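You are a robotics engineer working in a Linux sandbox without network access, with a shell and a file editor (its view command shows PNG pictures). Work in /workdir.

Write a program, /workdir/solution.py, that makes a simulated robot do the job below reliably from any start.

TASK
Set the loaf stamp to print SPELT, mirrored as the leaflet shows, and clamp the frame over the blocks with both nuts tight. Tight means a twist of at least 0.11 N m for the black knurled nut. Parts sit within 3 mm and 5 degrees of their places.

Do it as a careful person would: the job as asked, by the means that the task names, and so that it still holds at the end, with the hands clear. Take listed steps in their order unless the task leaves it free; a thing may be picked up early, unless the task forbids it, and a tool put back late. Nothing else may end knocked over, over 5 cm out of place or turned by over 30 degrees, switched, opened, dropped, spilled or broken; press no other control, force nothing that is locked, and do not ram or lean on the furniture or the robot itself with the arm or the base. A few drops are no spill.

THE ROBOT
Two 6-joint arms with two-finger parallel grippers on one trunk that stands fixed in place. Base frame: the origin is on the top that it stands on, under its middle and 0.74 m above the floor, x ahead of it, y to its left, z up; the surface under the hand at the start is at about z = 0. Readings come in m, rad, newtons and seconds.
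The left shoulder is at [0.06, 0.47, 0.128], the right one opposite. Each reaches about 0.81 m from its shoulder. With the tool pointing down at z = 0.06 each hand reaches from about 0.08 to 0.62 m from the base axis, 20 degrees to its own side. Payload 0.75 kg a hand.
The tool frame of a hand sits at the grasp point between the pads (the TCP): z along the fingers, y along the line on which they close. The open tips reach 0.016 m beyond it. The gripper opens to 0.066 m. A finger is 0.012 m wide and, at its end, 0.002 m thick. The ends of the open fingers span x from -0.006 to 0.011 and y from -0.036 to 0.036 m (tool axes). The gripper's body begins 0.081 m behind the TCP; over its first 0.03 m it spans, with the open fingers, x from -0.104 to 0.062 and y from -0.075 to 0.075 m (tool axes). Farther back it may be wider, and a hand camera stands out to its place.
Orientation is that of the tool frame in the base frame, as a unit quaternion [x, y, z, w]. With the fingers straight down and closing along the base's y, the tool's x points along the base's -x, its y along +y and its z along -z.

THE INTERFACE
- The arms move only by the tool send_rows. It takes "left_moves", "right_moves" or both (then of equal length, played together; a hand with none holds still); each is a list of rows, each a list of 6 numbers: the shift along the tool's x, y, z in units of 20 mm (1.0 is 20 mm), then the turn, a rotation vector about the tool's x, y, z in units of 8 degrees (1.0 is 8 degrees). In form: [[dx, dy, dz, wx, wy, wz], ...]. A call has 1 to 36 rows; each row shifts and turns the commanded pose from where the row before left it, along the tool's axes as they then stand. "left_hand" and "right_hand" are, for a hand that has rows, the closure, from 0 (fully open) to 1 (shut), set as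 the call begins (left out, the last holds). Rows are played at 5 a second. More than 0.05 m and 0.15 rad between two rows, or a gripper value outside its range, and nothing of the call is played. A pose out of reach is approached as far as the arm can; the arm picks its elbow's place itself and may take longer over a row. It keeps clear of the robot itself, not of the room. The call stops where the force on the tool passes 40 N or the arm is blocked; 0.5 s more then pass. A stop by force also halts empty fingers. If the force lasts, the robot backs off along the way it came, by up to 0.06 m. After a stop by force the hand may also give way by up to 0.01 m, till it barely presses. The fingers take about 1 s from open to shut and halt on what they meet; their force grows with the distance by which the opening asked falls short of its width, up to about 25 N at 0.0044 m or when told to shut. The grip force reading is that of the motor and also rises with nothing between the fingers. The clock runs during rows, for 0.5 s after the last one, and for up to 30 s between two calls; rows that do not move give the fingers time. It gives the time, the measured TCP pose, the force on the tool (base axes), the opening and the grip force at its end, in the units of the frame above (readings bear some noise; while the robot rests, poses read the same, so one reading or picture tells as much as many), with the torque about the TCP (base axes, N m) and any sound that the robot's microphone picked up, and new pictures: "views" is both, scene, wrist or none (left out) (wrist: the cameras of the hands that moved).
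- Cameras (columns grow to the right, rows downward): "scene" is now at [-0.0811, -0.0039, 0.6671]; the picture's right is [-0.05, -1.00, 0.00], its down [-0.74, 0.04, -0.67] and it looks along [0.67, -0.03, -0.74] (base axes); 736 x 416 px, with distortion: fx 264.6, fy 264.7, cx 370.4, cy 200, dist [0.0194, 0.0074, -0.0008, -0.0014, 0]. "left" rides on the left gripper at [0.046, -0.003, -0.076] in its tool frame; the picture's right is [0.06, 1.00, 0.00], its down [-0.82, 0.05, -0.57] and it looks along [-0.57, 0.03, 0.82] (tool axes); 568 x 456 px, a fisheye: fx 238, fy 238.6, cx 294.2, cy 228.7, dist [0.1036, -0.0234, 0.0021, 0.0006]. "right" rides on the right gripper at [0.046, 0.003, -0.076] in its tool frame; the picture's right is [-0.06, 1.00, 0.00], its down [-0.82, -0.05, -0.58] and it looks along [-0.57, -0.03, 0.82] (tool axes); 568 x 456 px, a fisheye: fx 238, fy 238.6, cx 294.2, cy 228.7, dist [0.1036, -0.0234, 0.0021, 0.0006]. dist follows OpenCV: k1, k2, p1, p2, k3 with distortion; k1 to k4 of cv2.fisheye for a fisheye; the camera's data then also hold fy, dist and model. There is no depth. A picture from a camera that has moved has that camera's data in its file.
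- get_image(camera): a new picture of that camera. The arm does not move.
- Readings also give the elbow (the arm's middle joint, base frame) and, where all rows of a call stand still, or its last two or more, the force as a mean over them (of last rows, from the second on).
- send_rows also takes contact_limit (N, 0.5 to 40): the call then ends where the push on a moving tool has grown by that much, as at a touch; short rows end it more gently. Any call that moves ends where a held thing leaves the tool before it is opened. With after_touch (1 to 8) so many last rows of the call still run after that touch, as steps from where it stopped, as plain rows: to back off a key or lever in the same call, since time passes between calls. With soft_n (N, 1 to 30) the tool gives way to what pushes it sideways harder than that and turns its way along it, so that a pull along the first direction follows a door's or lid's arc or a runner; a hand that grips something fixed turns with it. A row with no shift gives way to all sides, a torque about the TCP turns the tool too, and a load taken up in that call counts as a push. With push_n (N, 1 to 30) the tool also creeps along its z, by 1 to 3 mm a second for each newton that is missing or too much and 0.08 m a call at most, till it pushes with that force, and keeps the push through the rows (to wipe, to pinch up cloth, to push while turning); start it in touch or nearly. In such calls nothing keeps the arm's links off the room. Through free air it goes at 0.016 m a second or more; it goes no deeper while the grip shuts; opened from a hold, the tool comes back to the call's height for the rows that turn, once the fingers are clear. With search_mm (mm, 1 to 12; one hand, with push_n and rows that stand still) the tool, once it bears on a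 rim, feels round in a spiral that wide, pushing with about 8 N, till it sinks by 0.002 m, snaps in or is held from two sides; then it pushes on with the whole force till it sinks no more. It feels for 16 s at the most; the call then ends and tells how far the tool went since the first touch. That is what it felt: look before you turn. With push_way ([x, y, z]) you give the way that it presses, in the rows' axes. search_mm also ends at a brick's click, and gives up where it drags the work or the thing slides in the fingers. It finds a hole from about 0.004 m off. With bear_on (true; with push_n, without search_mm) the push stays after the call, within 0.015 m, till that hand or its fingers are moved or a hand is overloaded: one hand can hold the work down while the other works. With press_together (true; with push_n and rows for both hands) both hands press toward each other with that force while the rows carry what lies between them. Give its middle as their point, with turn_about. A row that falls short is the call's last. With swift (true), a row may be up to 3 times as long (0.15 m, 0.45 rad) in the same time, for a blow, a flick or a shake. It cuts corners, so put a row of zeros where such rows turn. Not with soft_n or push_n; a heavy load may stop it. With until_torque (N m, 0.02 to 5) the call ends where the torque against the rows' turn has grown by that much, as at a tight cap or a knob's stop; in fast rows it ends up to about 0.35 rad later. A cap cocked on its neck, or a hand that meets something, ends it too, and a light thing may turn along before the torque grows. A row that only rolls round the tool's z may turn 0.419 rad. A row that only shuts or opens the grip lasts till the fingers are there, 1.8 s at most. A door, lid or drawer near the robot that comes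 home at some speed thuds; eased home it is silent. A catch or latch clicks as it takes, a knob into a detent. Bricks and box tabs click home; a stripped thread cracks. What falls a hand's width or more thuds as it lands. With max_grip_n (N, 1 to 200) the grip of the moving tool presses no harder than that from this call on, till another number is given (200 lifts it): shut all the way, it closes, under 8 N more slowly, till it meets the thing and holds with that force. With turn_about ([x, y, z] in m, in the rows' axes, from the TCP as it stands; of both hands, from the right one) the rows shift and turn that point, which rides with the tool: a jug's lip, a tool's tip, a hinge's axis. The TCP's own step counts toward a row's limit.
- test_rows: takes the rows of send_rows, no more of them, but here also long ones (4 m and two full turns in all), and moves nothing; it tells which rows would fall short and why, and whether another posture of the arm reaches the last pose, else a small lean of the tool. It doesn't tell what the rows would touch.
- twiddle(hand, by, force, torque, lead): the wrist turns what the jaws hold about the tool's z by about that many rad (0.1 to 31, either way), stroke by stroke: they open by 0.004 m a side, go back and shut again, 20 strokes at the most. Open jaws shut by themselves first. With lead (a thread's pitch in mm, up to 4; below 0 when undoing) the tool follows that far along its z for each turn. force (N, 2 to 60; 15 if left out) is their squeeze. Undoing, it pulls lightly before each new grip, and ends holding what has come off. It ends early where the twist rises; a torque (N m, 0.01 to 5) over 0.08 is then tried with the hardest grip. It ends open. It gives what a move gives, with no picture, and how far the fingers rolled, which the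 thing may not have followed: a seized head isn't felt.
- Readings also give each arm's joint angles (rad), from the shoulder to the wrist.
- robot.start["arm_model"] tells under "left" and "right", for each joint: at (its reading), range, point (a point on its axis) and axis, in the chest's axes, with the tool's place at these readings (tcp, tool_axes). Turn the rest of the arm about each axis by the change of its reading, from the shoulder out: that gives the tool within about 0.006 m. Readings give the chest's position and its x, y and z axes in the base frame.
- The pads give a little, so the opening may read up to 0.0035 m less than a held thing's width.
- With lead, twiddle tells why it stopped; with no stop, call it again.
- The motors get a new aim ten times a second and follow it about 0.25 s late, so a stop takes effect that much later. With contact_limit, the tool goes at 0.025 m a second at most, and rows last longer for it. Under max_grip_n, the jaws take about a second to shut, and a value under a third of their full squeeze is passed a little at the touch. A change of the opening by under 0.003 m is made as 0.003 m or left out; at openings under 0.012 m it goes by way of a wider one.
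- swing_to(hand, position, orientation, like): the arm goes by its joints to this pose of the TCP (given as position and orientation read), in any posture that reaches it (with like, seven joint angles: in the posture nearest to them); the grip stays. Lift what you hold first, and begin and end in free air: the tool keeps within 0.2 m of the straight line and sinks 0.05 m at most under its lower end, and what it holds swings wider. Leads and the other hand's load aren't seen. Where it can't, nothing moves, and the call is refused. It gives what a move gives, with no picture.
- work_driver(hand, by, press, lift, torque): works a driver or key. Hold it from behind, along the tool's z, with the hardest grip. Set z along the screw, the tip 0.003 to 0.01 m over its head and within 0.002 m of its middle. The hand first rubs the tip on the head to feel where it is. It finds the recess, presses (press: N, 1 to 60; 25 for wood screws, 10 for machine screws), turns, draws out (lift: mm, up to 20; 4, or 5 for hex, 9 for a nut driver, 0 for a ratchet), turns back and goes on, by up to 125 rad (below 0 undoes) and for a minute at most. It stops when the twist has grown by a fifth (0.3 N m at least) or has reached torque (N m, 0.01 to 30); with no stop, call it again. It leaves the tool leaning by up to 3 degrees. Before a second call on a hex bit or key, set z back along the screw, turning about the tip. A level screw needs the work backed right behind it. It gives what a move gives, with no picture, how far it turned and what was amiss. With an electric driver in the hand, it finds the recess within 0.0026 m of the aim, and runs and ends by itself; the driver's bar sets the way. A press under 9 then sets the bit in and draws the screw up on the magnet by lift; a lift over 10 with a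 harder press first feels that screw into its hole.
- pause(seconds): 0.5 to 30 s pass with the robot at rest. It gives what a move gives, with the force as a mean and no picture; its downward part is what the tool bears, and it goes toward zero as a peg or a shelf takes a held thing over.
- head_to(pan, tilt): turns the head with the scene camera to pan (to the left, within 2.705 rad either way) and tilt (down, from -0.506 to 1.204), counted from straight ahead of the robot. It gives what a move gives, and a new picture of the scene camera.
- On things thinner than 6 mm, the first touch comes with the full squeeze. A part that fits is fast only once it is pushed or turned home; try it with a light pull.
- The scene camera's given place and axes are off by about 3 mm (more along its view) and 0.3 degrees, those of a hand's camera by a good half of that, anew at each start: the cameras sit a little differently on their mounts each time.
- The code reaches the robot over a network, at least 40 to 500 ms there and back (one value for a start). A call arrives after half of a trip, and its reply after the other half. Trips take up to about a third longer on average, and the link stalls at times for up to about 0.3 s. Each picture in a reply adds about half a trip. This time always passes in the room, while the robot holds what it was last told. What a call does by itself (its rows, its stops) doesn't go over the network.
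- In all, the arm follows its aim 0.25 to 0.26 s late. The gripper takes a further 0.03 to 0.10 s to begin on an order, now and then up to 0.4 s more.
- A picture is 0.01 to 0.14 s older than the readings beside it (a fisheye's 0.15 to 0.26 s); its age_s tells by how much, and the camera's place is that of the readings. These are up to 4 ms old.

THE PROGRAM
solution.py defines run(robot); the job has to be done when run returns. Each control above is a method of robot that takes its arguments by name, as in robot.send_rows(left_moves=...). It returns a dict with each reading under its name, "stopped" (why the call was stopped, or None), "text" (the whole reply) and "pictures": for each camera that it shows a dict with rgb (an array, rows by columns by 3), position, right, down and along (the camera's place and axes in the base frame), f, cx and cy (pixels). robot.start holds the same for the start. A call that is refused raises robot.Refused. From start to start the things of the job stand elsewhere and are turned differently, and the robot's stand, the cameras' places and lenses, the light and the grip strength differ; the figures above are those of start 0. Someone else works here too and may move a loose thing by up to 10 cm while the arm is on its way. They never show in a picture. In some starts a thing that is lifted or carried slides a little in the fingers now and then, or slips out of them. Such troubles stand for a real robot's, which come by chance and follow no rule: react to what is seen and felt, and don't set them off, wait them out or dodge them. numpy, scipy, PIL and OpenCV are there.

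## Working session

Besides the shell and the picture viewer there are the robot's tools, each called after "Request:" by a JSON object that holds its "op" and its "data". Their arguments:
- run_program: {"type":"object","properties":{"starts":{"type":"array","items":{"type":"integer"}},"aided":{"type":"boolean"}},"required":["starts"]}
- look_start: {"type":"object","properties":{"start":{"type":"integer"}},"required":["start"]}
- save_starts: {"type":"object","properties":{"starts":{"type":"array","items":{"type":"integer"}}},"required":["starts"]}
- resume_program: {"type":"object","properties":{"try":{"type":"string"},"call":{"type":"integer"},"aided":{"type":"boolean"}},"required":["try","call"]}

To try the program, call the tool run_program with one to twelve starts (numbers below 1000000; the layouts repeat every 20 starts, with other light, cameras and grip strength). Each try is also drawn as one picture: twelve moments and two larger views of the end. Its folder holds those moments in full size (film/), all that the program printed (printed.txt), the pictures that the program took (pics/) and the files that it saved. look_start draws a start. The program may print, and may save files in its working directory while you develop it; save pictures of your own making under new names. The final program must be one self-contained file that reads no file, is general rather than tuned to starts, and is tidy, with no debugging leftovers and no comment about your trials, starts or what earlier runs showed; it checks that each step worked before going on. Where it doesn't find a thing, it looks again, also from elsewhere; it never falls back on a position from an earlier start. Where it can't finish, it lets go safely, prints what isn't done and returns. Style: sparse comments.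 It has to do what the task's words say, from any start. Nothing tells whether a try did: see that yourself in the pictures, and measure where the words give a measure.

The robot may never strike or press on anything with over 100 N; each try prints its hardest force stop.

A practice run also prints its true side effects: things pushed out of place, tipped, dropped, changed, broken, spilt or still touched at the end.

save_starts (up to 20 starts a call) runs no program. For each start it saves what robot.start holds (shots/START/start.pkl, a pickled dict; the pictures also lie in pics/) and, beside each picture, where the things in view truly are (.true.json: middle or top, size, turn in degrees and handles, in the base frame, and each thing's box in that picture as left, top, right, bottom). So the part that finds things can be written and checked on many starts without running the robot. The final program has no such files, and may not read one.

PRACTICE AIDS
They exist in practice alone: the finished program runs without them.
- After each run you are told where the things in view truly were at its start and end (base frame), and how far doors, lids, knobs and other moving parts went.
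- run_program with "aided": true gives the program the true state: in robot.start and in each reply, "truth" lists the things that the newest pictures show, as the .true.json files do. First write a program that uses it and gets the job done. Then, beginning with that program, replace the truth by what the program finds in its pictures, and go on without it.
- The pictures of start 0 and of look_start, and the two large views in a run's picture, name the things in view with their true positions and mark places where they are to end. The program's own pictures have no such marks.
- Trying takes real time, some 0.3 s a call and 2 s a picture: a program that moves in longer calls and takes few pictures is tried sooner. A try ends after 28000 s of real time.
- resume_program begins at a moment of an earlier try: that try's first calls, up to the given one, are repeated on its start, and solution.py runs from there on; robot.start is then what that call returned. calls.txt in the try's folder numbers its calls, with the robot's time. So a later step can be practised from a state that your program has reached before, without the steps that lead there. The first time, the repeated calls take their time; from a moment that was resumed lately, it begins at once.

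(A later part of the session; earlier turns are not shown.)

```bash
cd /workdir && sed -n 1,420p good_v3.py
```

```text
"""Sets the loaf stamp to print SPELT and clamps the frame over the blocks with both nuts.

The head camera finds the board and the stock. Each arm learns its errors from pictures of the stock and
looks for the parts with its hand's camera. A part is measured in the fingers together with the stock, lowered,
and looked at once more. Poses are 4 x 4 matrices in the base frame, lengths are in metres.
"""
import collections
import copy
import functools
import itertools

import cv2
import numpy as np
from scipy.ndimage import gaussian_filter, map_coordinates
from scipy.optimize import least_squares
from scipy.spatial.transform import Rotation

MM = 0.001
DEG = np.pi / 180
EX, EY, EZ = np.eye(3)


class Trouble(Exception):
    """A step did not work; the job looks at things afresh."""


class Blocked(Trouble):
    """An arm ran into something."""


# ---------------------------------------------------------------- geometry

def pose(position=(0, 0, 0), turn=(0, 0, 0)):
    m = np.eye(4)
    turn = np.asarray(turn, float)
    m[:3, :3] = turn if turn.ndim == 2 else cv2.Rodrigues(turn)[0]
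    m[:3, 3] = position
    return m


def shift(x=0.0, y=0.0, z=0.0):
    return pose((x, y, z))


def spin(axis, angle):
    return pose(turn=np.asarray(axis) * angle)


def inv(m):
    return pose(-m[:3, :3].T @ m[:3, 3], m[:3, :3].T)


def apply(m, points):
    return np.asarray(points, float) @ m[:3, :3].T + m[:3, 3]


def rotvec(r):
    return Rotation.from_matrix(r[:3, :3]).as_rotvec()


def twist(m):
    return np.r_[m[:3, 3], rotvec(m)]


def yaw_of(m):
    return np.arctan2(m[1, 0] - m[0, 1], m[0, 0] + m[1, 1])


def tilt_of(m):
    return np.arccos(np.clip(m[2, 2], -1, 1))


def levelled(m, z=None):
    return pose((m[0, 3], m[1, 3], m[2, 3] if z is None else z), EZ * yaw_of(m))


def norm(v):
    return np.linalg.norm(v, axis=-1)


def unit(v):
    return v / (norm(v)[..., None] + 1e-12)


def gap(a, b):
    return norm(a[:2, 3] - b[:2, 3])


def grid(xs, ys, z=0.0):
    x, y = np.meshgrid(xs, ys)
    return np.stack([x, y, np.full(x.shape, z)], -1)


def box(x, y, z0, z1, at=0.0):
    """A box as its middle and half sizes; the arguments are in mm."""
    return np.array([[at, 0, (z0 + z1) / 2], [x, y, (z1 - z0) / 2]]) * MM


def box_distance(points, b):
    d = np.abs(points - b[0]) - b[1]
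    return norm(np.maximum(d, 0)) + np.minimum(d.max(-1), 0)


def hidden(points, eye, b, grow):
    """Which points the box hides from the eye."""
    way = eye - points
    way = np.where(np.abs(way) < 1e-9, 1e-9, way)
    t0, t1 = (b[0] - b[1] - grow - points) / way, (b[0] + b[1] + grow - points) / way
    return np.maximum(np.minimum(t0, t1).max(-1), 0) < np.minimum(np.maximum(t0, t1).min(-1), 1)


# ---------------------------------------------------------------- the parts
# The stock's origin is the middle of its top, x along the row, y away from the triangle.
# The board's origin is on its top, that of every other part in the middle of its underside.

BOARD_TOP = 12 * MM
STOCK_HEIGHT = 32 * MM
PITCH = 28 * MM
POCKET_DEPTH = 10 * MM
STUD_X = 116 * MM
STUD_TOP = 20 * MM
BLOCK_TOP = 34 * MM
GLYPH_Z = 35.7 * MM
FRAME_TOP = 8 * MM
NUT_TOP = 13 * MM
NUT_RADIUS = 12.9 * MM

# Pockets in the leaflet's order, counted from the middle of the row.
SETTING = [(-3, 'ear'), (3, 'ear'), (2, 'S'), (1, 'P'), (0, 'E'), (-1, 'L'), (-2, 'T')]

# Raised strokes in mm, as seen from above with the triangle nearest.
GLYPHS = {
    'ear': [[(0, -11.5), (0, 11.4)]] + [[(-5.8, y + 4.9), (0, y), (5.8, y + 4.9)] for y in (-6, -0.5, 5)],
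    'S': [[(-5.8, 7.1), (-2.55, 9.55), (1.85, 9.75), (5.4, 7.65), (6.35, 4.3), (4.2, 1.2), (-4.2, -1.2),
           (-6.35, -4.3), (-5.4, -7.65), (-1.85, -9.75), (2.55, -9.55), (5.8, -7.1)]],
    'P': [[(6.1, -10), (6.1, 10), (-2, 10), (-5.1, 8.1), (-6.3, 4.6), (-5.6, 1.6), (-3, -0.7), (6.1, -1.2)]],
    'E': [[(-6.3, 10), (6, 10), (6, -10), (-6.3, -10)], [(6, 0.9), (-2.7, 0.9)]],
    'L': [[(5.7, 9.9), (5.7, -9.9), (-6.2, -9.9)]],
    'T': [[(-7.3, 9.9), (7.3, 9.9)], [(0, 9.9), (0, -9.9)]],
    'O': [[(7 * np.sin(a), 10 * np.cos(a)) for a in np.arange(13) * np.pi / 6]],
    'Y': [[(-6.9, 9.9), (0, 0), (6.9, 9.9)], [(0, 0), (0, -9.9)]],
}
STROKES = {name: np.array([pair for line in lines for pair in zip(line, line[1:])]) * MM
           for name, lines in GLYPHS.items()}

BOXES = {
    'board': [box(420, 170, -12, 0)],
    'leaflet': [box(212, 3, 0, 306)],
    'stock': [box(140, 45, -32, 0), box(3, 3, 0, 20, at=116), box(3, 3, 0, 20, at=-116)],
    'block': [box(11.85, 14.85, 11, 33.7), box(11.85, 19, 1.5, 11), box(10.5, 17.5, 0, 1.5)],
    'frame': [box(133, 5.6, 0, 8) + [EY * y * MM, EY * 0] for y in (-21.4, 21.4)]
             + [box(17.7, 27, 0, 8, at=x) for x in (-115.3, 115.3)],
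    'nut': [box(12, 12, 0, 13)],
}
MIDDLES = {'block': EZ * 18 * MM, 'frame': EZ * FRAME_TOP / 2, 'nut': EZ * NUT_TOP / 2}

# What rises across an edge: brightness, the look of metal, or any colour either way.
BRIGHT, METAL, ANY = range(3)


def stroke_radius(glyph):
    return (1.15 if glyph == 'ear' else 1.6) * MM


def stroke_distance(glyph, xy):
    """Distance of points from the raised strokes of a glyph, below zero within them."""
    a, b = STROKES[glyph][:, 0], STROKES[glyph][:, 1]
    d = xy[..., None, :2] - a
    t = np.clip((d * (b - a)).sum(-1) / ((b - a) ** 2).sum(-1), 0, 1)
    return norm(d - t[..., None] * (b - a)).min(-1) - stroke_radius(glyph)


def edge_points(points, along, toward, channel, weight):
    """Rows of point, direction, side on which the channel is higher, channel and weight."""
    n = len(points)
    return np.c_[points, np.broadcast_to(along, (n, 3)), np.broadcast_to(toward, (n, 3)),
                 np.full(n, channel), np.full(n, weight)]


def edge(a, b, toward, step, channel=BRIGHT, weight=1.0):
    a, b = np.asarray(a, float), np.asarray(b, float)
    n = max(2, round(norm(b - a) / step))
    return edge_points(a + (b - a) * (np.arange(n)[:, None] + 0.5) / n, unit(b - a), toward, channel, weight)


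def sides(x, y, z, trim, at=0.0):
    """The four sides of a level rectangle as their two ends and outward normal."""
    for normal, along, out, length in ((EX, EY, x, y), (-EX, EY, x, y), (EY, EX, y, x), (-EY, EX, y, x)):
        middle = normal * out + [at, 0, z]
        yield middle - along * (length - trim), middle + along * (length - trim), normal


def ring(radius, z, count, at=0.0):
    a = np.arange(count) * 2 * np.pi / count
    out = np.c_[np.cos(a), np.sin(a), 0 * a]
    return out * radius + [at, 0, z], np.cross(EZ, out), out


def board_edges(eye, fine):
    return np.vstack([edge(a, b, -n, 12 * MM) for a, b, n in sides(0.42, 0.17, 0, 5 * MM)])


def stock_edges(eye, fine):
    rows = []
    for a, b, n in sides(0.14, 0.045, 0, 5 * MM):
        if (eye - a) @ n < 0:
            rows.append(edge(a, b, n, 4 * MM))
        elif fine:
            rows.append(edge(a, b, -n, 4 * MM, weight=0.3))
        if (eye - a) @ n > 0.01 and not fine:
            rows.append(edge(a - EZ * STOCK_HEIGHT, b - EZ * STOCK_HEIGHT, -EZ, 4 * MM, weight=0.5))
    if fine:
        corners = np.array([[-7.3, -42.2, 0], [7.3, -42.2, 0], [0, -31.8, 0]]) * MM
        for a, b in zip(corners, np.roll(corners, 1, 0)):
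            rows.append(edge(0.85 * a + 0.15 * b, 0.15 * a + 0.85 * b, corners.mean(0) - (a + b) / 2, 1.2 * MM))
        for k in range(-3, 4):
            rows += [edge(a, b, n, 3 * MM) for a, b, n in sides(12.6 * MM, 19.6 * MM, 0, 2 * MM, k * PITCH)]
    return np.vstack(rows)


def frame_edges(eye, fine):
    rows = [edge(a, b, -n, 3 * MM, METAL) for a, b, n in sides(0.133, 0.027, FRAME_TOP, 7 * MM)]
    rows += [edge(a, b, n, 3 * MM, METAL) for a, b, n in sides(97.6 * MM, 15.8 * MM, FRAME_TOP, 2 * MM)]
    if fine:
        rows += [edge_points(*ring(3.7 * MM, FRAME_TOP, 12, x), METAL, 1.0) for x in (-STUD_X, STUD_X)]
    return np.vstack(rows)


def nut_edges(eye, fine):
    rows = []
    for z, side in ((NUT_TOP, 1), (0, -1)):
        points, along, out = ring(NUT_RADIUS, z, 60)
        outline = (((eye - points) * out).sum(1) > 0) != ((eye[2] - z) * side > 0)
        rows.append(edge_points(points, along, out + EZ * side, BRIGHT, 1.0)[outline])
    return np.vstack(rows)


def glyph_edges(glyph, eye):
    rows, radius = [], stroke_radius(glyph)
    for a, b in STROKES[glyph]:
        line = edge(np.r_[a, GLYPH_Z], np.r_[b, GLYPH_Z], EZ, 1.2 * MM)
        along, ends = line[0, 3:6], np.c_[[a, b], [GLYPH_Z] * 2]
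        sight = unit(eye - line[0, :3])
        across, ahead = unit(np.cross(along, sight)), unit(along - sight * (along @ sight))
        for points, way, out in ((line[:, :3], along, across), (line[:, :3], along, -across),
                                 (ends[:1], across, -ahead), (ends[1:], across, ahead)):
            rows.append(edge_points(points + out * radius, way, out, BRIGHT, 1.0))
    e = np.vstack(rows)
    beyond = e[:, :3] + e[:, 6:9] * 1.2 * MM
    on_plane = beyond + (eye - beyond) * ((GLYPH_Z - beyond[:, 2]) / (eye[2] - beyond[:, 2]))[:, None]
    return e[stroke_distance(glyph, on_plane) > 0.9 * MM]


def block_edges(glyph, eye):
    rows = []

    def add(a, b, n, m):
        """The edge between the faces with the normals n and m; outlines count most."""
        facing = int((eye - a) @ n > 0) + int((eye - a) @ m > 0)
        if facing:
            rows.append(edge(a, b, n, 2 * MM, ANY, 0.6 if facing == 1 else 0.2))

    for (middle, half), lowest in zip(BOXES['block'], (False, True)):
        top, foot = middle[2] + half[2], middle[2] - half[2]
        for a, b, n in sides(half[0], half[1], top, 1.5 * MM):
            if not lowest or n[1]:
                add(a, b, n, EZ)
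        if lowest:
            for a, b, n in sides(half[0], half[1], foot, 1.5 * MM):
                add(a, b, n, -EZ)
        for i, j in itertools.product((-1, 1), repeat=2):
            corner = np.array([i * half[0], j * half[1], 0])
            add(corner + EZ * (foot + MM), corner + EZ * (top - MM), EX * i, EY * j)
    e = np.vstack(rows)
    for b in BOXES['block'][:2]:
        e = e[~hidden(e[:, :3], eye, b, -0.2 * MM)]
    if glyph and unit(eye - EZ * GLYPH_Z)[2] > 0.4:
        e = np.vstack([e, glyph_edges(glyph, eye)])
    return e


def hull_points(kind, out=-0.8 * MM):
    """Points along a part's edges, so far outside them."""
    if kind == 'nut':
        return np.vstack([ring(NUT_RADIUS + out, z, 20)[0] for z in (-out, NUT_TOP + out)])
    if kind == 'frame':
        return np.vstack([edge(a, b, n, 10 * MM)[:, :3] for z in (1.5 * MM, 6.5 * MM)
                          for x, y in ((0.132 + out, 0.026 + out), (0.0986 - out, 0.0168 - out))
                          for a, b, n in sides(x, y, z, 0)])
    steps = np.array([s for s in itertools.product((-1, 0, 1), repeat=3) if s.count(0) < 2])
    points = np.vstack([middle + steps * (half + out) for middle, half in BOXES['block'][:2]])
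    return points[Thing('block', shift()).distance(points) > out - MM]


def resting(kind, turn):
    """The pose in which the part, turned so, rests on the level with its middle over the origin."""
    m = turn @ shift(*-MIDDLES[kind])
    return shift(z=0.8 * MM - apply(m, hull_points(kind))[:, 2].min()) @ m


class Thing:
    """A thing with its pose; parts are the things fitted to it, with their poses in its axes."""

    def __init__(self, kind, place, glyph=None):
        self.kind, self.pose, self.glyph = kind, place, glyph
        self.parts, self.score = {}, 0.0

    def edges(self, eye, fine):
        if self.kind == 'block':
            return block_edges(self.glyph, eye)
        own = {'board': board_edges, 'stock': stock_edges, 'frame': frame_edges, 'nut': nut_edges}[self.kind]
        rows = [own(eye, fine)]
        for part in self.parts.values() if fine else ():
            local = apply(inv(part.pose), eye)
            if part.kind == 'frame' or part.glyph and unit(local - EZ * GLYPH_Z)[2] > 0.6:
                e = glyph_edges(part.glyph, local) if part.glyph else frame_edges(local, False)
                turn = part.pose[:3, :3].T
                rows.append(np.c_[apply(part.pose, e[:, :3]), e[:, 3:6] @ turn, e[:, 6:9] @ turn, e[:, 9:] * [1, 0.2]])
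        return np.vstack(rows)

    def distance(self, points):
        local = apply(inv(self.pose), points)
        return np.min([box_distance(local, b) for b in BOXES[self.kind]], 0)

    def middle(self):
        return apply(self.pose, MIDDLES[self.kind])

    def at(self, place):
        moved = copy.copy(self)
        moved.pose = place
        return moved


# ---------------------------------------------------------------- seeing

# Outline of a finger as its camera sees it: tool axes in mm, y counted from the pad.
FINGER_OUTLINE = np.array([[8, -1.5, 21], [-3.5, -1.5, 20], [-38, 7, -48], [-22, 6, -57], [-22, 6, -70],
                           [10, 8, -76], [24, 60, -70], [27, 40, -45], [26.5, 24, -42], [25, 18, -38]]) * MM


def camera_pose(picture):
    axes = np.array([picture['right'], picture['down'], picture['along']]).T
    return pose(picture['position'], Rotation.from_matrix(axes).as_matrix())


def sample(image, uv):
    flat = np.ascontiguousarray(uv.reshape(-1, uv.shape[-2], 2), np.float32)
    return cv2.remap(image, flat, None, cv2.INTER_LINEAR).reshape(uv.shape[:-1] + image.shape[2:])


class View:
    """A picture with its camera's pose; given their opening, a hand's own fingers are masked out."""

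    def __init__(self, picture, camera, tool=None, width=None):
        self.picture, self.camera, self.tool = picture, camera, tool
        self.rgb = cv2.GaussianBlur(picture['rgb'].astype(np.float32), (0, 0), 0.6)
        rows, columns = self.rgb.shape[:2]
        free = np.zeros((rows, columns), np.uint8)
        free[1:-1, 1:-1] = 1
        if tool is not None:
            free &= cv2.circle(np.zeros_like(free), (columns // 2, rows // 2), round(0.486 * columns), 1, -1)
        if width is not None:
            for side in (-1, 1):
                c = (FINGER_OUTLINE + EY * width / 2) * [1, side, 1]
                outline = np.vstack([np.linspace(a, b, 8) for a, b in zip(c, np.roll(c, -1, 0))])
                cv2.fillPoly(free, [self.project(apply(tool, outline)).round().astype(np.int32)], 0)
            body = grid([-21 * MM], np.linspace(-1, 1, 30) ** 3 * 0.3, -63 * MM)[:, 0]
            outline = np.vstack([self.project(apply(tool, body)), [[columns + 50, rows + 50], [-50, rows + 50]]])
            cv2.fillPoly(free, [outline.round().astype(np.int32)], 0)
            free = cv2.erode(free, np.ones((7, 7), np.uint8))
        self.free = free.astype(np.float32)

    def moved(self, by):
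        view = copy.copy(self)
        view.camera = by @ self.camera
        return view

    def project(self, points):
        p, k = self.picture, self.picture['dist']
        x, y, z = np.moveaxis(apply(inv(self.camera), points), -1, 0)
        if p['model'] == 'fisheye':
            r = np.hypot(x, y) + 1e-12
            angle = np.minimum(np.arctan2(r, z), 1.8)
            scale = angle * np.polyval([k[3], k[2], k[1], k[0], 1], angle ** 2) / r
            u, v = x * scale, y * scale
        else:
            x, y = x / np.maximum(z, 0.01), y / np.maximum(z, 0.01)
            r2 = x * x + y * y
            scale = np.polyval([k[4], k[1], k[0], 1], r2)
            u = x * scale + 2 * k[2] * x * y + k[3] * (r2 + 2 * x * x)
            v = y * scale + k[2] * (r2 + 2 * y * y) + 2 * k[3] * x * y
        return np.stack([p['f'] * u + p['cx'], p['fy'] * v + p['cy']], -1)

    def colours(self, points):
        """The colours at these points, and which of the points the picture shows."""
        uv = self.project(points)
        return sample(self.rgb, uv), sample(self.free, uv) > 0.99

    def unhidden(self, points, others):
        seen = np.ones(points.shape[:-1], bool)
        points = points + unit(self.camera[:3, 3] - points) * 2.2 * MM
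        for other in others:
            back = inv(other.pose)
            local, eye = apply(back, points), apply(back, self.camera[:3, 3])
            for b in BOXES[other.kind]:
                seen &= ~hidden(local, eye, b, 1.2 * MM)
        return seen

    def find_edges(self, thing, reach, others=()):
        """Looks for each of the thing's edge points across its edge, this many pixels to both sides."""
        e = thing.edges(apply(inv(thing.pose), self.camera[:3, 3]), reach < (4 if self.tool is None else 7))
        points = apply(thing.pose, e[:, :3])
        uv = self.project(points)
        seen = (sample(self.free, uv) > 0.99) & self.unhidden(points, others)
        if not seen.any():
            return np.zeros((0, 9))
        e, uv = e[seen], uv[seen]
        along, toward = (self.project(apply(thing.pose, e[:, :3] + 1e-4 * e[:, i:i + 3])) - uv for i in (3, 6))
        along = unit(along)
        normal = along[:, ::-1] * [-1, 1]
```

```bash
cd /workdir && grep -n "^def \|^class \|^    def " good_v3.py | sed -n 40,200p; cat src/f_job.py
```

```text
328:    def at(self, place):
341:def camera_pose(picture):
346:def sample(image, uv):
351:class View:
354:    def __init__(self, picture, camera, tool=None, width=None):
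373:    def moved(self, by):
378:    def project(self, points):
394:    def colours(self, points):
399:    def unhidden(self, points, others):
409:    def find_edges(self, thing, reach, others=()):
440:def fit(thing, views, spread, reaches=(6, 4, 2.5, 2), others=()):
468:def spread(xy, z, tilt, yaw):
472:def within(xy, x, y):
479:def outline_contrasts(kind, xy):
491:def spot_outline(view, kind, middle, extent, turns):
510:def triangle_contrast(view, stock):
517:def disc(radius):
521:def ground_picture(view, z, reach=0.2):
528:def peaks(score, least, apart):
533:def ink_of(glyph, xy):
537:def centred(rows):
547:def likeness(view, block):
556:def spot_blocks(view, foot):
580:def shows_end(view, frame):
590:def spot_nuts(view, foot):
606:def is_black(view, nut):
616:def colour_votes(view, kind, board):
634:def stray_spots(view, kind, board, others):
647:def vote_space(views, kind, board, others, cells):
649:    def spread_out(coarse):
666:def likely_poses(kind, votes, corner, res, rng):
706:def ink_on_top(views, block, others):
721:def fit_jointly(thing, views, others):
731:def sinks_into(thing, stock):
736:def spot_stray(views, kind, point, board, others):
758:def with_glyph(block, views, others):
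768:def usual_way(thing):
791:class Arm:
794:    def __init__(self, robot, hand):
809:    def chain(self, q):
820:    def tool(self, q=None, errors=None):
824:    def camera(self, q, errors):
827:    def joints_for(self, goal, near=None, reach=GREATEST_REACH):
848:    def reaches(self, goal):
851:    def read_pose(self, reply):
854:    def note(self, reply):
864:    def lead(self, q, way):
871:    def take_command(self):
879:    def send(self, commands, picture=False, opening=None, **options):
898:    def play(self, rows, opening=None, **options):
909:    def roll(self, angle, step, wait=0, rest=0, **options):
917:    def torque(self):
920:    def line(self, start, goal, speed):
935:    def move(self, *goals, speed=0.03, free=True, picture=False, **options):
952:    def miss(self, goal, point=TIP):
955:    def settle(self, goal, within=0.7 * MM, height=2 * MM, speed=0.015):
965:    def fingers(self, opening, rows=4):
970:    def view(self):
974:    def learn(self, view, seen, true):
990:def hand_points(opening):
1025:class Grip:
1028:    def __init__(self, width, spot, turn, lean, past=0.0, cost=0.0):
1060:def sits(thing, place):
1071:class Job:
1072:    def __init__(self, robot):
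1082:    def things(self, but=None):
1086:    def occluders(self, thing):
1090:    def room(self, tool, points, but=None):
1098:    def travel(self, arm, goal, picture=False):
1106:    def cross(self, arm, goal, picture=False):
1116:    def park(self, arm):
1121:    def stand_clear(self):
1125:    def look(self, arm, point, distance, yaw=0.0, lean=0.0):
1135:    def arm_at(self, point):
1140:    def scene(self, tilt=0.95, pan=0.0):
1145:    def scenes(self):
1148:    def find_furniture(self):
1163:    def find_stock(self, view):
1178:    def see_stock(self, view, others=(), wobble=0.0, least=0.5):
1193:    def follow_stock(self, view, others=()):
1201:    def calibrate(self, arm):
1219:    def remember(self, thing, score):
1226:    def forget(self, thing, lost=True):
1231:    def notice(self, view):
1238:    def look_down(self, point):
1245:    def examine(self, kind, point):
1259:    def search(self, kind, start, enough):
1279:    def find(self, kind, glyph, count, near):
1297:    def effort(self, arm, grip, place, thing):
1307:    def holds(self, thing, place, ways):
1312:    def free_places(self, thing, turn, near):
1320:    def stopovers(self, thing, rests):
1325:    def plan(self, thing, goals, fits):
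1358:    def preference(self, thing, grip, place):
1364:    def see(self, thing, view):
1385:    def take(self, arm, thing, grip):
1403:    def reach_down(self, arm, tool, opening, within=1.2 * MM):
1413:    def let_go(self, arm, opening, picture=False):
1418:    def check_hold(self, arm):
1424:    def put_down(self, arm, place):
1433:    def fetch(self, name, kind, glyph, count, goals, fits):
1458:    def see_held(self, arm, view):
1475:    def aim(self, arm, view, goal):
1480:    def see_frame_end(self, arm, view):
1494:    def lower(self, arm, goal):
1517:    def confirm(self, names, views):
1535:    def overviews(self, along=0.0, arm=None):
1541:    def release(self, arm, name, goal):
1548:    def prepare(self):
1559:    def set_block(self, k, glyph):
1568:    def set_frame(self):
1576:    def suits_stud(self, arm, tool):
1582:    def set_nut(self, end):
1603:    def straddle(self, end):
1623:    def tighten(self, arm, tool):
1641:    def draw_tight(self, arm, friction):
1655:    def recover(self, failures):
1671:    def set_aside(self, arm):
1686:    def steps_left(self):
1696:    def attempt(self, step, failures):
1706:    def work(self):
1718:def run(robot):


# ---------------------------------------------------------------- the job

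TRAVEL_HEIGHT = 122 * MM
LEAST_LIFT = 110 * MM
STROKE = 70 * DEG
THREAD_START = 5.5 * MM
NUT_OPENING = 32 * MM
SNUG = 0.14  # N m at which the quick strokes end
TIGHT = 0.21  # N m over the wrist's friction, with a margin for the coarse reading

# Heights over a part's place: of the highest rim on which it may catch, at which it comes to rest,
# and below which it counts as in.
RIMS = {'block': (POCKET_DEPTH, 0, 2 * MM), 'frame': (BLOCK_TOP + 2 * MM - POCKET_DEPTH, 0, 2 * MM),
        'nut': (STUD_TOP - FRAME_TOP, THREAD_START, 9 * MM)}
# How a held part may lie otherwise than it was gripped, and the reaches of the fit that measures it.
HELD_FITS = {'block': (np.multiply(spread(3, 3, 3, 1), [1, 0.25, 1, 0.33, 1, 1]), (8, 5, 3, 2, 2)),
             'frame': (np.multiply(spread(3, 3, 3, 1), [0.1, 0.25, 1, 0.33, 1, 1]), (8, 5, 3, 2, 2)),
             'nut': (spread(0.7, 3, 1, 0.01), (8, 5, 4, 4))}
NUDGES = np.array([(0, 0), (0, 0), (1.2, 0), (-1.2, 0), (0, 1), (0, -1), (2.2, 0), (-2.2, 0), (0, 0)]) * MM


class Grip:
    """One way to hold a thing: a spot in it (mm), the tool's turn and lean (degrees), and how far the tips pass it."""

    def __init__(self, width, spot, turn, lean, past=0.0, cost=0.0):
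        self.width, self.spot, self.turn, self.lean, self.cost = width * MM, np.multiply(spot, MM), turn, lean, cost
        self.opening = min(self.width + 10 * MM, FULL_OPENING)
        self.points = hand_points(self.opening)
        aim = spin(EZ, turn * DEG) @ spin(EY, -lean * DEG) @ DOWN
        self.tool = shift(*self.spot) @ aim @ shift(*EZ * past * MM - TIP)


GRIPS = {
    'block': [Grip(24 if turn % 180 else 30, (0, 0, 23), turn, lean, past, cost=0.2 * (7 - past))
              for turn in (0, 180, 90, 270) for lean in (0, 10, 20, -15, 30, -30, 45, -45, 55, -55) for past in (7, 1)]
             + [Grip(width, (0, 0, height), turn + half, lean * sign, 3) for half in (0, 180) for sign in (-1, 1)
                for width, height, turn, leans in ((24, 20, 90, (70, 90, 110)), (24, 14, 90, (135, 145, 155)),
                                                   (30, 24, 0, (70, 90)), (38, 7, 0, (110, 135))) for lean in leans],
    'frame': [Grip(width, (along, across, 0.3 + 5 * np.sin(abs(lean) * DEG)), turn, lean,
                   cost=np.hypot(along, across) / 8)
              for width, across in ((54, 0), (11, 21.4), (11, -21.4)) for along in (0, -12, 12, -30, 30)
              for turn in (0, 180) for lean in (0, 10, 15, 20, 25, 30, 35, -15, -30)]
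             + [Grip(35.4, (along, 0, 2), turn, lean, cost=16)
                for along in (-115.3, 115.3) for turn in (90, 270) for lean in (0, 15, -15, 30, -30)],
    'nut': [Grip(26, (0, 0, 1.5 + 5 * np.sin(abs(lean) * DEG)), turn, lean, past=3 * (abs(lean) > 30))
            for turn in range(0, 360, 30) for lean in (0, 15, -15, 30, -30, 45, -45, 55, -55)]
           + [Grip(26, (0, 0, 8), turn, lean, past=2)
              for turn in (0, 180) for lean in (125, -125, 135, -135, 145, -145)],
}

# How a part may lie on its way to standing upright: on an end or on a side.
LYING = {kind: [resting(kind, spin(axis, side * angle * DEG)) for axis, angle in turns for side in (1, -1)]
         for kind, turns in (('block', [(EX, 100), (EY, 90)]), ('nut', [(EY, 90)]), ('frame', []))}
RELAY_COST = 2.8


def sits(thing, place):
    """Whether the part lies at this place. The blocks fix a frame along the row, and its stud a nut."""
    d = inv(place) @ thing.pose
    if not -3 * MM < d[2, 3] < RIMS[thing.kind][2] + MM:
        return False
    if thing.kind == 'nut':
        return norm(d[:2, 3]) < 8 * MM and tilt_of(d) < 20 * DEG
    off, tilt = (abs(d[1, 3]), 1.5) if thing.kind == 'frame' else (norm(d[:2, 3]), 7)
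    return off < 2.5 * MM and tilt_of(d) < tilt * DEG and abs(yaw_of(d)) < 5 * DEG


class Job:
    def __init__(self, robot):
        self.robot = robot
        self.arms = [Arm(robot, 'left'), Arm(robot, 'right')]
        self.board = self.leaflet = self.stock = None
        self.loose, self.parked, self.tight = [], set(), set()
        self.last_seen, self.prepared = {}, False
        self.asides = itertools.cycle((0, 10, -10, 20, -20))  # so that no second look is the same as the first

    # ---- what stands where

    def things(self, but=None):
        fitted = [part.at(self.stock.pose @ part.pose) for part in self.stock.parts.values()] if self.stock else []
        return [t for t in [self.board, self.leaflet, self.stock] + self.loose + fitted if t and t is not but]

    def occluders(self, thing):
        return [t for t in self.things() if t.kind not in ('board', 'leaflet')
                and (t.kind != thing.kind or t.kind in ('block', 'nut') and gap(t.pose, thing.pose) > 15 * MM)]

    def room(self, tool, points, but=None):
        """How much room the hand keeps from everything, beyond what it should."""
        world = apply(tool, points[:, :3])
        near = [t for t in self.things(but) if t.kind not in ('block', 'nut') or gap(t.pose, tool) < 0.2]
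        return (np.min([world[:, 2]] + [t.distance(world) for t in near], 0) - points[:, 3]).min()

    # ---- getting about

    def travel(self, arm, goal, picture=False):
        """Takes the hand up, across and down to the goal, with the other arm out of the way."""
        for other in self.arms:
            if other is not arm and not other.held:
                self.park(other)
        self.parked.discard(arm)
        return self.cross(arm, goal, picture)

    def cross(self, arm, goal, picture=False):
        tops = [apply(t.pose, hull_points(t.kind))[:, 2].max() + 0.045 for t in self.loose]
        height = max([0.16 if self.last_seen and not arm.held else TRAVEL_HEIGHT] + tops)
        here, way = arm.tool(), []
        if gap(here, goal) > 0.012 or norm(rotvec(inv(here) @ goal)) > 0.2:
            for end in (here, goal):
                lifts = [shift(z=z) @ end for z in np.arange(height - end[2, 3], 0.008, -0.008)]
                way += [m for m in lifts if arm.joints_for(m) is not None][:1]
        return arm.move(*way, goal, picture=picture, opening=None if arm.held else FULL_OPENING)

    def park(self, arm):
        if arm not in self.parked:
            self.cross(arm, shift(0.25, 0.38 * arm.side, 0.19) @ DOWN)
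            self.parked.add(arm)

    def stand_clear(self):
        for arm in self.arms:
            self.park(arm)

    def look(self, arm, point, distance, yaw=0.0, lean=0.0):
        """A picture of the point from the hand's camera, leaning as far as is needed; None if out of reach."""
        away = unit((point - arm.points[1]) * [1, 1, 0])
        for more in np.arange(0, 45, 5) * DEG:
            tool = (shift(*point) @ spin(np.cross(away, EZ), more) @ spin(EZ, yaw) @ spin(EY, -lean) @ DOWN
                    @ shift(-0.035, 0, -distance))
            if arm.reaches(tool) and self.room(tool, hand_points(FULL_OPENING)) > 5 * MM and tool[2, 3] > 0.1:
                return self.travel(arm, tool, picture=True)
        return None

    def arm_at(self, point):
        return self.arms[int(point[1] < 0)]

    # ---- finding things

    def scene(self, tilt=0.95, pan=0.0):
        self.stand_clear()
        picture = self.robot.head_to(pan=pan, tilt=tilt)['pictures']['scene']
        return View(picture, camera_pose(picture))

    def scenes(self):
        return (self.scene(tilt, pan) for pan, tilt in ((0, 0.95), (0.25, 0.85), (-0.25, 0.85)))

    def find_furniture(self):
        for view in self.scenes():
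            board, contrast = spot_outline(view, 'board', (0.38, 0, BOARD_TOP), (0.15, 0.3),
                                           np.arange(-116, -63, 2) * DEG)
            if contrast > 0.2:
                self.board = fit(board, [view], spread(10, 0.01, 0.01, 2), (3, 2, 2))[0]
                middle = apply(self.board.pose, [0, 0.2, -BOARD_TOP])
                leaflet, contrast = spot_outline(view, 'leaflet', middle, (0.05, 0.45),
                                                 yaw_of(self.board.pose) + np.arange(-20, 21, 2) * DEG)
                if contrast > 0.12:
                    self.leaflet = leaflet.at(leaflet.pose @ spin(EX, -28 * DEG))
                if self.find_stock(view):
                    return
        raise Trouble('the board and the stock are not in sight')

    def find_stock(self, view):
        stock, contrast = spot_outline(view, 'stock', apply(self.board.pose, EZ * STOCK_HEIGHT), (0.16, 0.3),
                                       np.arange(-180, 0, 3) * DEG)
        stock = fit(stock, [view], spread(10, 0.01, 0.01, 3), (4, 4, 2))[0]
        if self.stock and self.stock.parts:
            mark = stock.pose[:3, 0] @ self.stock.pose[:3, 0]
        else:
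            mark = triangle_contrast(view, stock)
        if contrast < 0.1 or abs(mark) < 0.25:
            return False
        place = stock.pose @ spin(EZ, np.pi * (mark < 0))
        if not self.stock or sum(gap(place @ at, self.stock.pose @ at) for at in (shift(), shift(STUD_X))) > 0.015:
            self.stock = (self.stock or stock).at(place)
        return True

    def see_stock(self, view, others=(), wobble=0.0, least=0.5):
        """Fits the stock in a hand's picture whose direction may be off by wobble; None if it isn't there."""
        def best(starts, *looseness):
            return max((fit(self.stock.at(start), [view], *looseness, others) for start in starts), key=lambda f: f[1])

        others, start = self.occluders(self.stock) + list(others), self.stock.pose
        starts = [start]
        if wobble:
            turns = (pose(turn=(a, b, 0)) for a, b in itertools.product((0, -wobble, wobble), repeat=2))
            rough = best((view.camera @ turn @ inv(view.camera) @ start for turn in turns),
                         spread(20, 10, 5, 6), (16, 12, 8, 5, 3, 2, 2))[0]
            starts = [rough.pose @ shift(k * PITCH) for k in (0, -1, 1)]  # one pocket looks like the next
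        stock, share, count = best(starts, spread(4, 2, 0.7, 2), (6, 4, 3, 2, 2))
< truncated lines 312-570 >
...                self.stock.parts[name] = thing.at(goal)
                    return None, goal
            move = self.plan(thing, places, fits)
            if not move:
                self.forget(thing)
                break
            arm, grip, place, final = move
            dbg('plan', self, thing, arm, grip, place, final)  #dbg
            self.take(arm, thing, grip)
            if final:
                return arm, inv(self.stock.pose) @ place
            self.put_down(arm, place)
            self.last_seen[kind, glyph] = place[:3, 3]
        raise Trouble('the %s could not be brought within reach' % kind)

    def see_held(self, arm, view):
        """Measures how the thing lies in the fingers; a block may have slid far or swung between them."""
        held, tips = arm.held.at(view.tool @ arm.held.pose), view.tool @ shift(*TIP)
        blocks = [t for t in self.things() if t.kind == 'block']
        if held.kind != 'frame':
            view = View(view.picture, view.camera, view.tool)
        guesses = [((0, 4, 8), (0,))] + [((0, 6, 12, 16), (0, -10, 10, -20, 20))] * (held.kind == 'block')
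        for slides, swings in guesses:
            starts = (shift(z=-slide * MM) @ tips @ spin(EY, swing * DEG) @ inv(tips) @ held.pose
                      for slide in slides for swing in swings)
            seen, share, _ = max((fit(held.at(start), [view], *HELD_FITS[held.kind], blocks) for start in starts),
                                 key=lambda f: f[1])
            dbg('held', self, view, held, seen, share)  #dbg
            if likeness(view, seen) > 0.6 if held.kind == 'block' else share > 0.35:
                arm.held = seen.at(inv(view.tool) @ seen.pose)
                return seen
        raise Trouble('the %s in the hand is not made out' % held.kind)

    def aim(self, arm, view, goal):
        """Measures the held thing and the stock in one picture; gives the tool's pose that joins them."""
        self.check_hold(arm)
        return self.follow_stock(view, [self.see_held(arm, view)]) @ goal @ inv(arm.held.pose)

    def see_frame_end(self, arm, view):
        """The hand that holds the frame can't see how far along the row it is, so the other one looks."""
        other = self.arms[arm is self.arms[0]]
        frame = arm.held.at(view.tool @ arm.held.pose)
        stock = self.follow_stock(view, [frame])
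        for side in filter(None, self.overviews(0.22 * other.side * np.sign(stock[1, 0]), other)):
            seen = self.see_stock(side, [frame], 1.5 * DEG)
            if seen:
                start = frame.at(seen.pose @ inv(stock) @ frame.pose)
                found = fit(start, [side], [5 * MM] + spread(0.5, 0.5, 0.2, 0.2)[1:], (10, 7, 4, 2, 2))[0]
                dbg('side', self, side, start, found, seen)  #dbg
                if shows_end(side, found):
                    arm.held.pose = arm.held.pose @ shift((inv(start.pose) @ found.pose)[0, 3])
                    return

    def lower(self, arm, goal):
        """Brings the held part over its place and down; where it catches, it is lifted and aimed afresh."""
        rim, rest, inside = RIMS[arm.held.kind]
        for nudge in NUDGES:
            tool = self.stock.pose @ goal @ inv(arm.held.pose)
            tool = self.aim(arm, self.travel(arm, shift(z=0.044) @ tool, picture=True), goal)
            arm.settle(shift(z=0.04) @ tool, 2 * MM, 6 * MM)
            view = arm.move(shift(z=rim + 4 * MM) @ tool, speed=0.01, picture=True)
            if arm.held.kind == 'frame':
                self.see_frame_end(arm, view)
            if arm.held.kind != 'nut':
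                tool = self.aim(arm, view, goal)
            aimed = shift(*self.stock.pose[:2, :2] @ nudge) @ tool
            arm.settle(shift(z=rim + 3 * MM) @ aimed, 0.6 * MM)
            dbg('hover', self, arm, tool)  #dbg
            for height in sorted({max(rim - 14 * MM, rest - 2.5 * MM), rest - 2.5 * MM}, reverse=True):
                arm.move(shift(z=height) @ aimed, speed=0.004, free=False)
                dbg('hover', self, arm, tool)  #dbg
                if arm.miss(tool)[2] > (height + 4 * MM if height > rest else inside):
                    break
            else:
                return
            arm.move(shift(z=rim + 5 * MM) @ aimed, speed=0.006, free=False)
        raise Trouble('the %s does not go into its place' % arm.held.kind)

    def confirm(self, names, views):
        """Makes sure that these parts sit at their places, and gives the height of the last over its own.

        A part that no view shows there counts as lost.
        """
        for view in filter(None, views):
            stock = self.see_stock(view)
            for name in list(names) if stock else ():
                part = self.stock.parts[name]
                seen = self.see(part.at(stock.pose @ part.pose), view)
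                dbg('seated', self, name, seen, stock.pose @ part.pose)  #dbg
                if seen and sits(seen, stock.pose @ part.pose):
                    names.remove(name)
                    if not names:
                        return (inv(stock.pose @ part.pose) @ seen.pose)[2, 3]
        for part in map(self.stock.parts.pop, names):
            self.forget(part.at(self.stock.pose @ part.pose))
        raise Trouble('the %s does not sit right' % part.kind)

    def overviews(self, along=0.0, arm=None):
        """Pictures of the row from its near side and from above."""
        point = apply(self.stock.pose, EX * along)
        across = np.arctan2(*self.stock.pose[1::-1, 1] * np.sign(self.stock.pose[0, 1]))
        return (self.look(arm or self.arm_at(point), point, 0.1, across, lean * DEG) for lean in (30, 0))

    def release(self, arm, name, goal):
        self.stock.parts[name] = arm.held.at(goal)
        view = self.let_go(arm, arm.grip.opening, picture=True)
        self.confirm([name], itertools.chain([view], self.overviews(goal[0, 3])))

    # ---- the steps

    def prepare(self):
        if not self.stock:
            self.find_furniture()
        for arm in self.arms:
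            self.calibrate(arm)
            for point in apply(self.board.pose, grid([-0.28 * arm.side], (-0.07, 0.04, 0.15), 0.03)[:, 0]):
                self.look_down(point)
        beyond = self.stock.pose[:3, 3] + self.board.pose[:3, 1] * 0.12
        self.search('frame', beyond, lambda: any(t.kind == 'frame' for t in self.loose))
        self.prepared = True
        dbg('survey', self)  #dbg

    def set_block(self, k, glyph):
        goals = [shift(k * PITCH, 0, -POCKET_DEPTH) @ spin(EZ, turn) for turn in (0, np.pi)[:1 + (glyph == 'S')]]
        count = sum(g == glyph and pocket not in self.stock.parts for pocket, g in SETTING)
        arm, goal = self.fetch(k, 'block', glyph, count, goals,
                               lambda _, grip, __: grip.turn % 180 == 0 and 0 <= grip.lean <= 30)
        if arm:
            self.lower(arm, goal)
            self.release(arm, k, goal)

    def set_frame(self):
        if ('frame', None) not in self.last_seen:
            self.confirm([k for k, _ in SETTING], self.overviews())
        arm, goal = self.fetch('frame', 'frame', None, 1, [shift(), spin(EZ, np.pi)], lambda *_: True)
        if arm:
            self.lower(arm, goal)
            self.release(arm, 'frame', goal)

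    def suits_stud(self, arm, tool):
        """Upright, the fingers across the row and clear of the blocks, the wrist free to turn."""
        along = tool[:3, 0] @ self.stock.pose[:3, 0]
        q = arm.joints_for(tool) if abs(along) > 0.99 and tool[2, 2] < -0.99 else None
        return q is not None and abs(q[5]) < arm.limits[5, 1] - STROKE

    def set_nut(self, end):
        name, seat = ('nut', end), shift(end * STUD_X, 0, FRAME_TOP)
        if name not in self.stock.parts:
            arm, goal = self.fetch(name, 'nut', None, 2 - len(self.tight),
                                   [seat @ spin(EZ, turn * DEG) for turn in range(0, 360, 30)],
                                   lambda arm, _, tool: self.suits_stud(arm, tool))
            if arm:
                self.lower(arm, goal)
                arm.roll(STROKE / 2, 0.12)
                self.stock.parts[name], arm.held = arm.held.at(goal), None
                arm.roll(-STROKE / 2, 0.3, wait=3, opening=NUT_OPENING)
        arm, tool, height = self.straddle(end)
        if not self.tighten(arm, tool):
            if height < THREAD_START / 2:  # it spins on the frame without catching, so it is upside down
                flipped = self.stock.pose @ seat @ shift(z=NUT_TOP) @ spin(EY, np.pi)
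                self.remember(self.stock.parts.pop(name).at(flipped), 1.0)
            raise Trouble('the nut does not get tight')
        if self.confirm([name], self.overviews(end * STUD_X)) > 2 * MM:
            raise Trouble('the nut is not down on the frame')
        self.tight.add(end)

    def straddle(self, end):
        """Brings open fingers down on both sides of the nut on this stud; also gives its height over the frame."""
        def tool_at(stock, turn):
            return stock @ shift(end * STUD_X, 0, FRAME_TOP + 5 * MM) @ spin(EZ, turn) @ DOWN @ shift(z=-TIP[2])

        ways = [(arm, turn) for arm in self.arms for turn in (0, np.pi)
                if self.suits_stud(arm, tool_at(self.stock.pose, turn))
                and arm.reaches(shift(z=0.04) @ tool_at(self.stock.pose, turn))]
        if not ways:
            raise Trouble('the nut cannot be reached')
        arm, turn = min(ways, key=lambda way: way[0] in self.parked)
        view = self.travel(arm, shift(z=0.04) @ tool_at(self.stock.pose, turn), picture=True)
        stock = self.follow_stock(view)
        height = self.confirm([('nut', end)], itertools.chain([view], self.overviews(end * STUD_X)))
        tool = tool_at(stock, turn)
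        if gap(arm.tool(), tool) > 0.012:
            self.travel(arm, shift(z=0.04) @ tool)
        self.reach_down(arm, tool, NUT_OPENING + 4 * MM, 0.8 * MM)
        return arm, tool, height

    def tighten(self, arm, tool):
        """Runs the nut down in short strokes that keep the fingers off the blocks, then draws it tight."""
        frictions, snug = [0.05], False
        for _ in range(55):
            if snug or norm(arm.miss(tool) * [1, 1, 0.6]) > 2 * MM:
                arm.fingers(NUT_OPENING)
                arm.settle(tool @ spin(EZ, yaw_of(inv(tool) @ arm.tool())), 1.2 * MM, 2.5 * MM)
            arm.roll(-STROKE / 2 - yaw_of(inv(tool) @ arm.tool()), 0.4, wait=3, opening=NUT_OPENING)
            if snug and self.draw_tight(arm, np.median(frictions)):
                self.let_go(arm, NUT_OPENING)
                return True
            snug = not snug and not arm.roll(STROKE, 0.14, wait=4, opening=0, until_torque=SNUG)
            dbg('stroke', self, arm, tool)  #dbg
            if abs(arm.width - 2 * NUT_RADIUS) > 3 * MM:
                raise Trouble('the fingers missed the nut')
            if not snug:
                frictions.append(arm.torque())
        return False

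    def draw_tight(self, arm, friction):
        """One slow stroke, which ends as soon as two readings at rest show the twist."""
        arm.fingers(0)
        twists = [0.0]
        for _ in range(24):
            if not arm.roll(STROKE / 24, 0.1, rest=2):
                break
            twists.append(arm.torque() - friction)
            if np.mean(twists[-2:]) > TIGHT or twists[-1] > TIGHT + 0.1:
                dbg('twists', friction, np.round(np.array(twists) * 100))  #dbg
                return True
        dbg('twists', friction, np.round(np.array(twists) * 100))  #dbg
        return False

    # ---- the whole

    def recover(self, failures):
        """Frees the hands; after several failures the stock is looked for anew."""
        for arm in self.arms:
            try:
                self.check_hold(arm)
                if arm.held:
                    self.set_aside(arm)
            except Trouble as trouble:
                print(trouble)
            if arm.held:
                self.forget(arm.held.at(arm.tool() @ arm.held.pose))
            if arm.held or failures and arm.tool()[2, 3] < 0.1:
                self.let_go(arm, min(max(arm.width + 4 * MM, 32 * MM), FULL_OPENING))
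        if failures > 1 and self.stock:
            self.find_stock(self.scene())

    def set_aside(self, arm):
        """Puts the held thing back on the board. A nut over its stud goes down there: its thread may have caught."""
        def suits(place):
            return (self.effort(arm, arm.grip, place, thing) is not None
                    and self.room(place @ arm.grip.tool, arm.grip.points) > -MM)

        thing = arm.held.at(arm.tool() @ arm.held.pose)
        local = apply(inv(self.stock.pose), thing.pose[:3, 3])
        if thing.kind == 'nut' and norm(np.abs(local[:2]) - [STUD_X, 0]) < 10 * MM:
            self.put_down(arm, shift(z=FRAME_TOP + THREAD_START + 2 * MM - local[2]) @ thing.pose)
        elif self.stock.distance(thing.pose[:3, 3]) > MM:
            turns = [spin(EZ, yaw_of(thing.pose) + turn * DEG) for turn in (0, 30, -30, 90, -90)]
            places = (place for turn in turns for place in self.free_places(thing, turn, thing.pose[:2, 3]))
            self.put_down(arm, next(filter(suits, places), arm.taken_at))

    def steps_left(self):
        parts = self.stock.parts if self.stock else {}
        steps = [('finding the parts', self.prepared, self.prepare)]
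        steps += [('%s in pocket %d' % (glyph, k + 4), k in parts, functools.partial(self.set_block, k, glyph))
                  for k, glyph in SETTING]
        steps += [('the frame', 'frame' in parts, self.set_frame)]
        steps += [('the %s nut' % which, end in self.tight, functools.partial(self.set_nut, end))
                  for which, end in (('first', 1), ('second', -1))]
        return [(name, step) for name, done, step in steps if not done]

    def attempt(self, step, failures):
        """Tries a step and gives what it adds to the count of failures."""
        try:
            self.recover(failures)
            step()
            return 0
        except (Trouble, self.robot.Refused) as trouble:
            print(trouble)
            return 4 if isinstance(trouble, Blocked) else 1

    def work(self):
        failures = collections.Counter()
        while self.steps_left() and max(failures.values(), default=0) < 10:
            name, step = self.steps_left()[0]
            before = failures[name]  #dbg
            failures[name] += self.attempt(step, failures[name])
            if failures[name] == before:  #dbg
                dbg('checkpoint', self, str(len(self.steps_left())))  #dbg
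        for _ in range(2):
            if not self.attempt(self.stand_clear, bool(self.steps_left())):
                break
        left = [name for name, _ in self.steps_left()]
        print('Not done: ' + ', '.join(left) if left else 'The stamp is set and clamped.')


def run(robot):
    Job(robot).work()
```

```bash
cd /workdir && for r in runs/046_* runs/047_*; do echo $r; grep -i "twist" $r/log.txt $r/printed.txt 2>/dev/null | cut -c1-200 | head -12; done | head -120; ls runs/047_start101
```

```text
runs/046_start70
runs/046_start72
runs/046_start73
runs/046_start74
runs/046_start75
runs/046_start76
runs/046_start77
runs/046_start78
runs/046_start79
runs/046_start80
runs/046_start91
runs/046_start95
runs/047_start100
runs/047_start100/log.txt:[277] twists 0.04 [ 0. 13. 16. 12.  8. 14. 22. 24.]
runs/047_start100/log.txt:[383] twists 0.05 [ 0. 17. 21. 15. 16. 11.  4. 14. 27. 30.]
runs/047_start101
runs/047_start101/log.txt:[267] twists 0.04 [ 0. 10. 11. 13. 18. 22. 25.]
runs/047_start101/log.txt:[370] twists 0.06 [ 0. 16. 16. 22. 23.]
runs/047_start102
runs/047_start102/log.txt:[233] twists 0.03 [ 0.  6. 15. 11. 21. 22.]
runs/047_start102/log.txt:[334] twists 0.02 [ 0. 19. 18. 25.]
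runs/047_start103
runs/047_start103/log.txt:[244] twists 0.03 [ 0. 16. 19. 18. 27.]
runs/047_start103/log.txt:[340] twists 0.0 [ 0. 25. 30.]
runs/047_start104
runs/047_start104/log.txt:[242] twists 0.03 [ 0. 14. 13. 16. 20. 26.]
runs/047_start104/log.txt:[343] twists 0.06 [ 0. 14. 23. 12. 25. 27.]
runs/047_start105
runs/047_start105/log.txt:[262] twists 0.03 [ 0. 16. 15. 28.]
runs/047_start105/log.txt:[373] twists 0.02 [ 0. 16. 19. 25.]
runs/047_start106
runs/047_start106/log.txt:[254] twists 0.03 [ 0. 17.  4. 11. 16. 20. 23.]
runs/047_start106/log.txt:[355] twists 0.02 [ 0. 22. 27.]
runs/047_start107
runs/047_start107/log.txt:[238] twists 0.05 [ 0. 13. 17. 19. 25.]
runs/047_start107/log.txt:[337] twists 0.06 [ 0. 15. 21. 25.]
runs/047_start108
runs/047_start108/log.txt:[250] twists 0.04 [ 0. 14. 18. 21. 23.]
runs/047_start108/log.txt:[349] twists 0.02 [ 0. 23. 22.]
runs/047_start109
runs/047_start109/log.txt:[269] twists 0.03 [ 0. 14. 18. 18. 29.]
runs/047_start109/log.txt:[380] twists 0.03 [ 0.  7. 18. 22. 23.]
runs/047_start110
runs/047_start110/log.txt:[272] twists 0.03 [ 0. 20. 21. 22.]
runs/047_start110/log.txt:[371] twists 0.04 [ 0. 21. 25.]
runs/047_start111
runs/047_start111/log.txt:[311] twists 0.05 [ 0. 16. 17. 15.  9. 11. 21. 20. 24.]
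runs/047_start111/log.txt:[417] twists 0.04 [ 0. 16. 19. 21. 27.]
calls.txt
ck
ex
film
film.png
log.txt
moves.pkl
ov
pics
printed.txt
rec.pkl
solution.py
```

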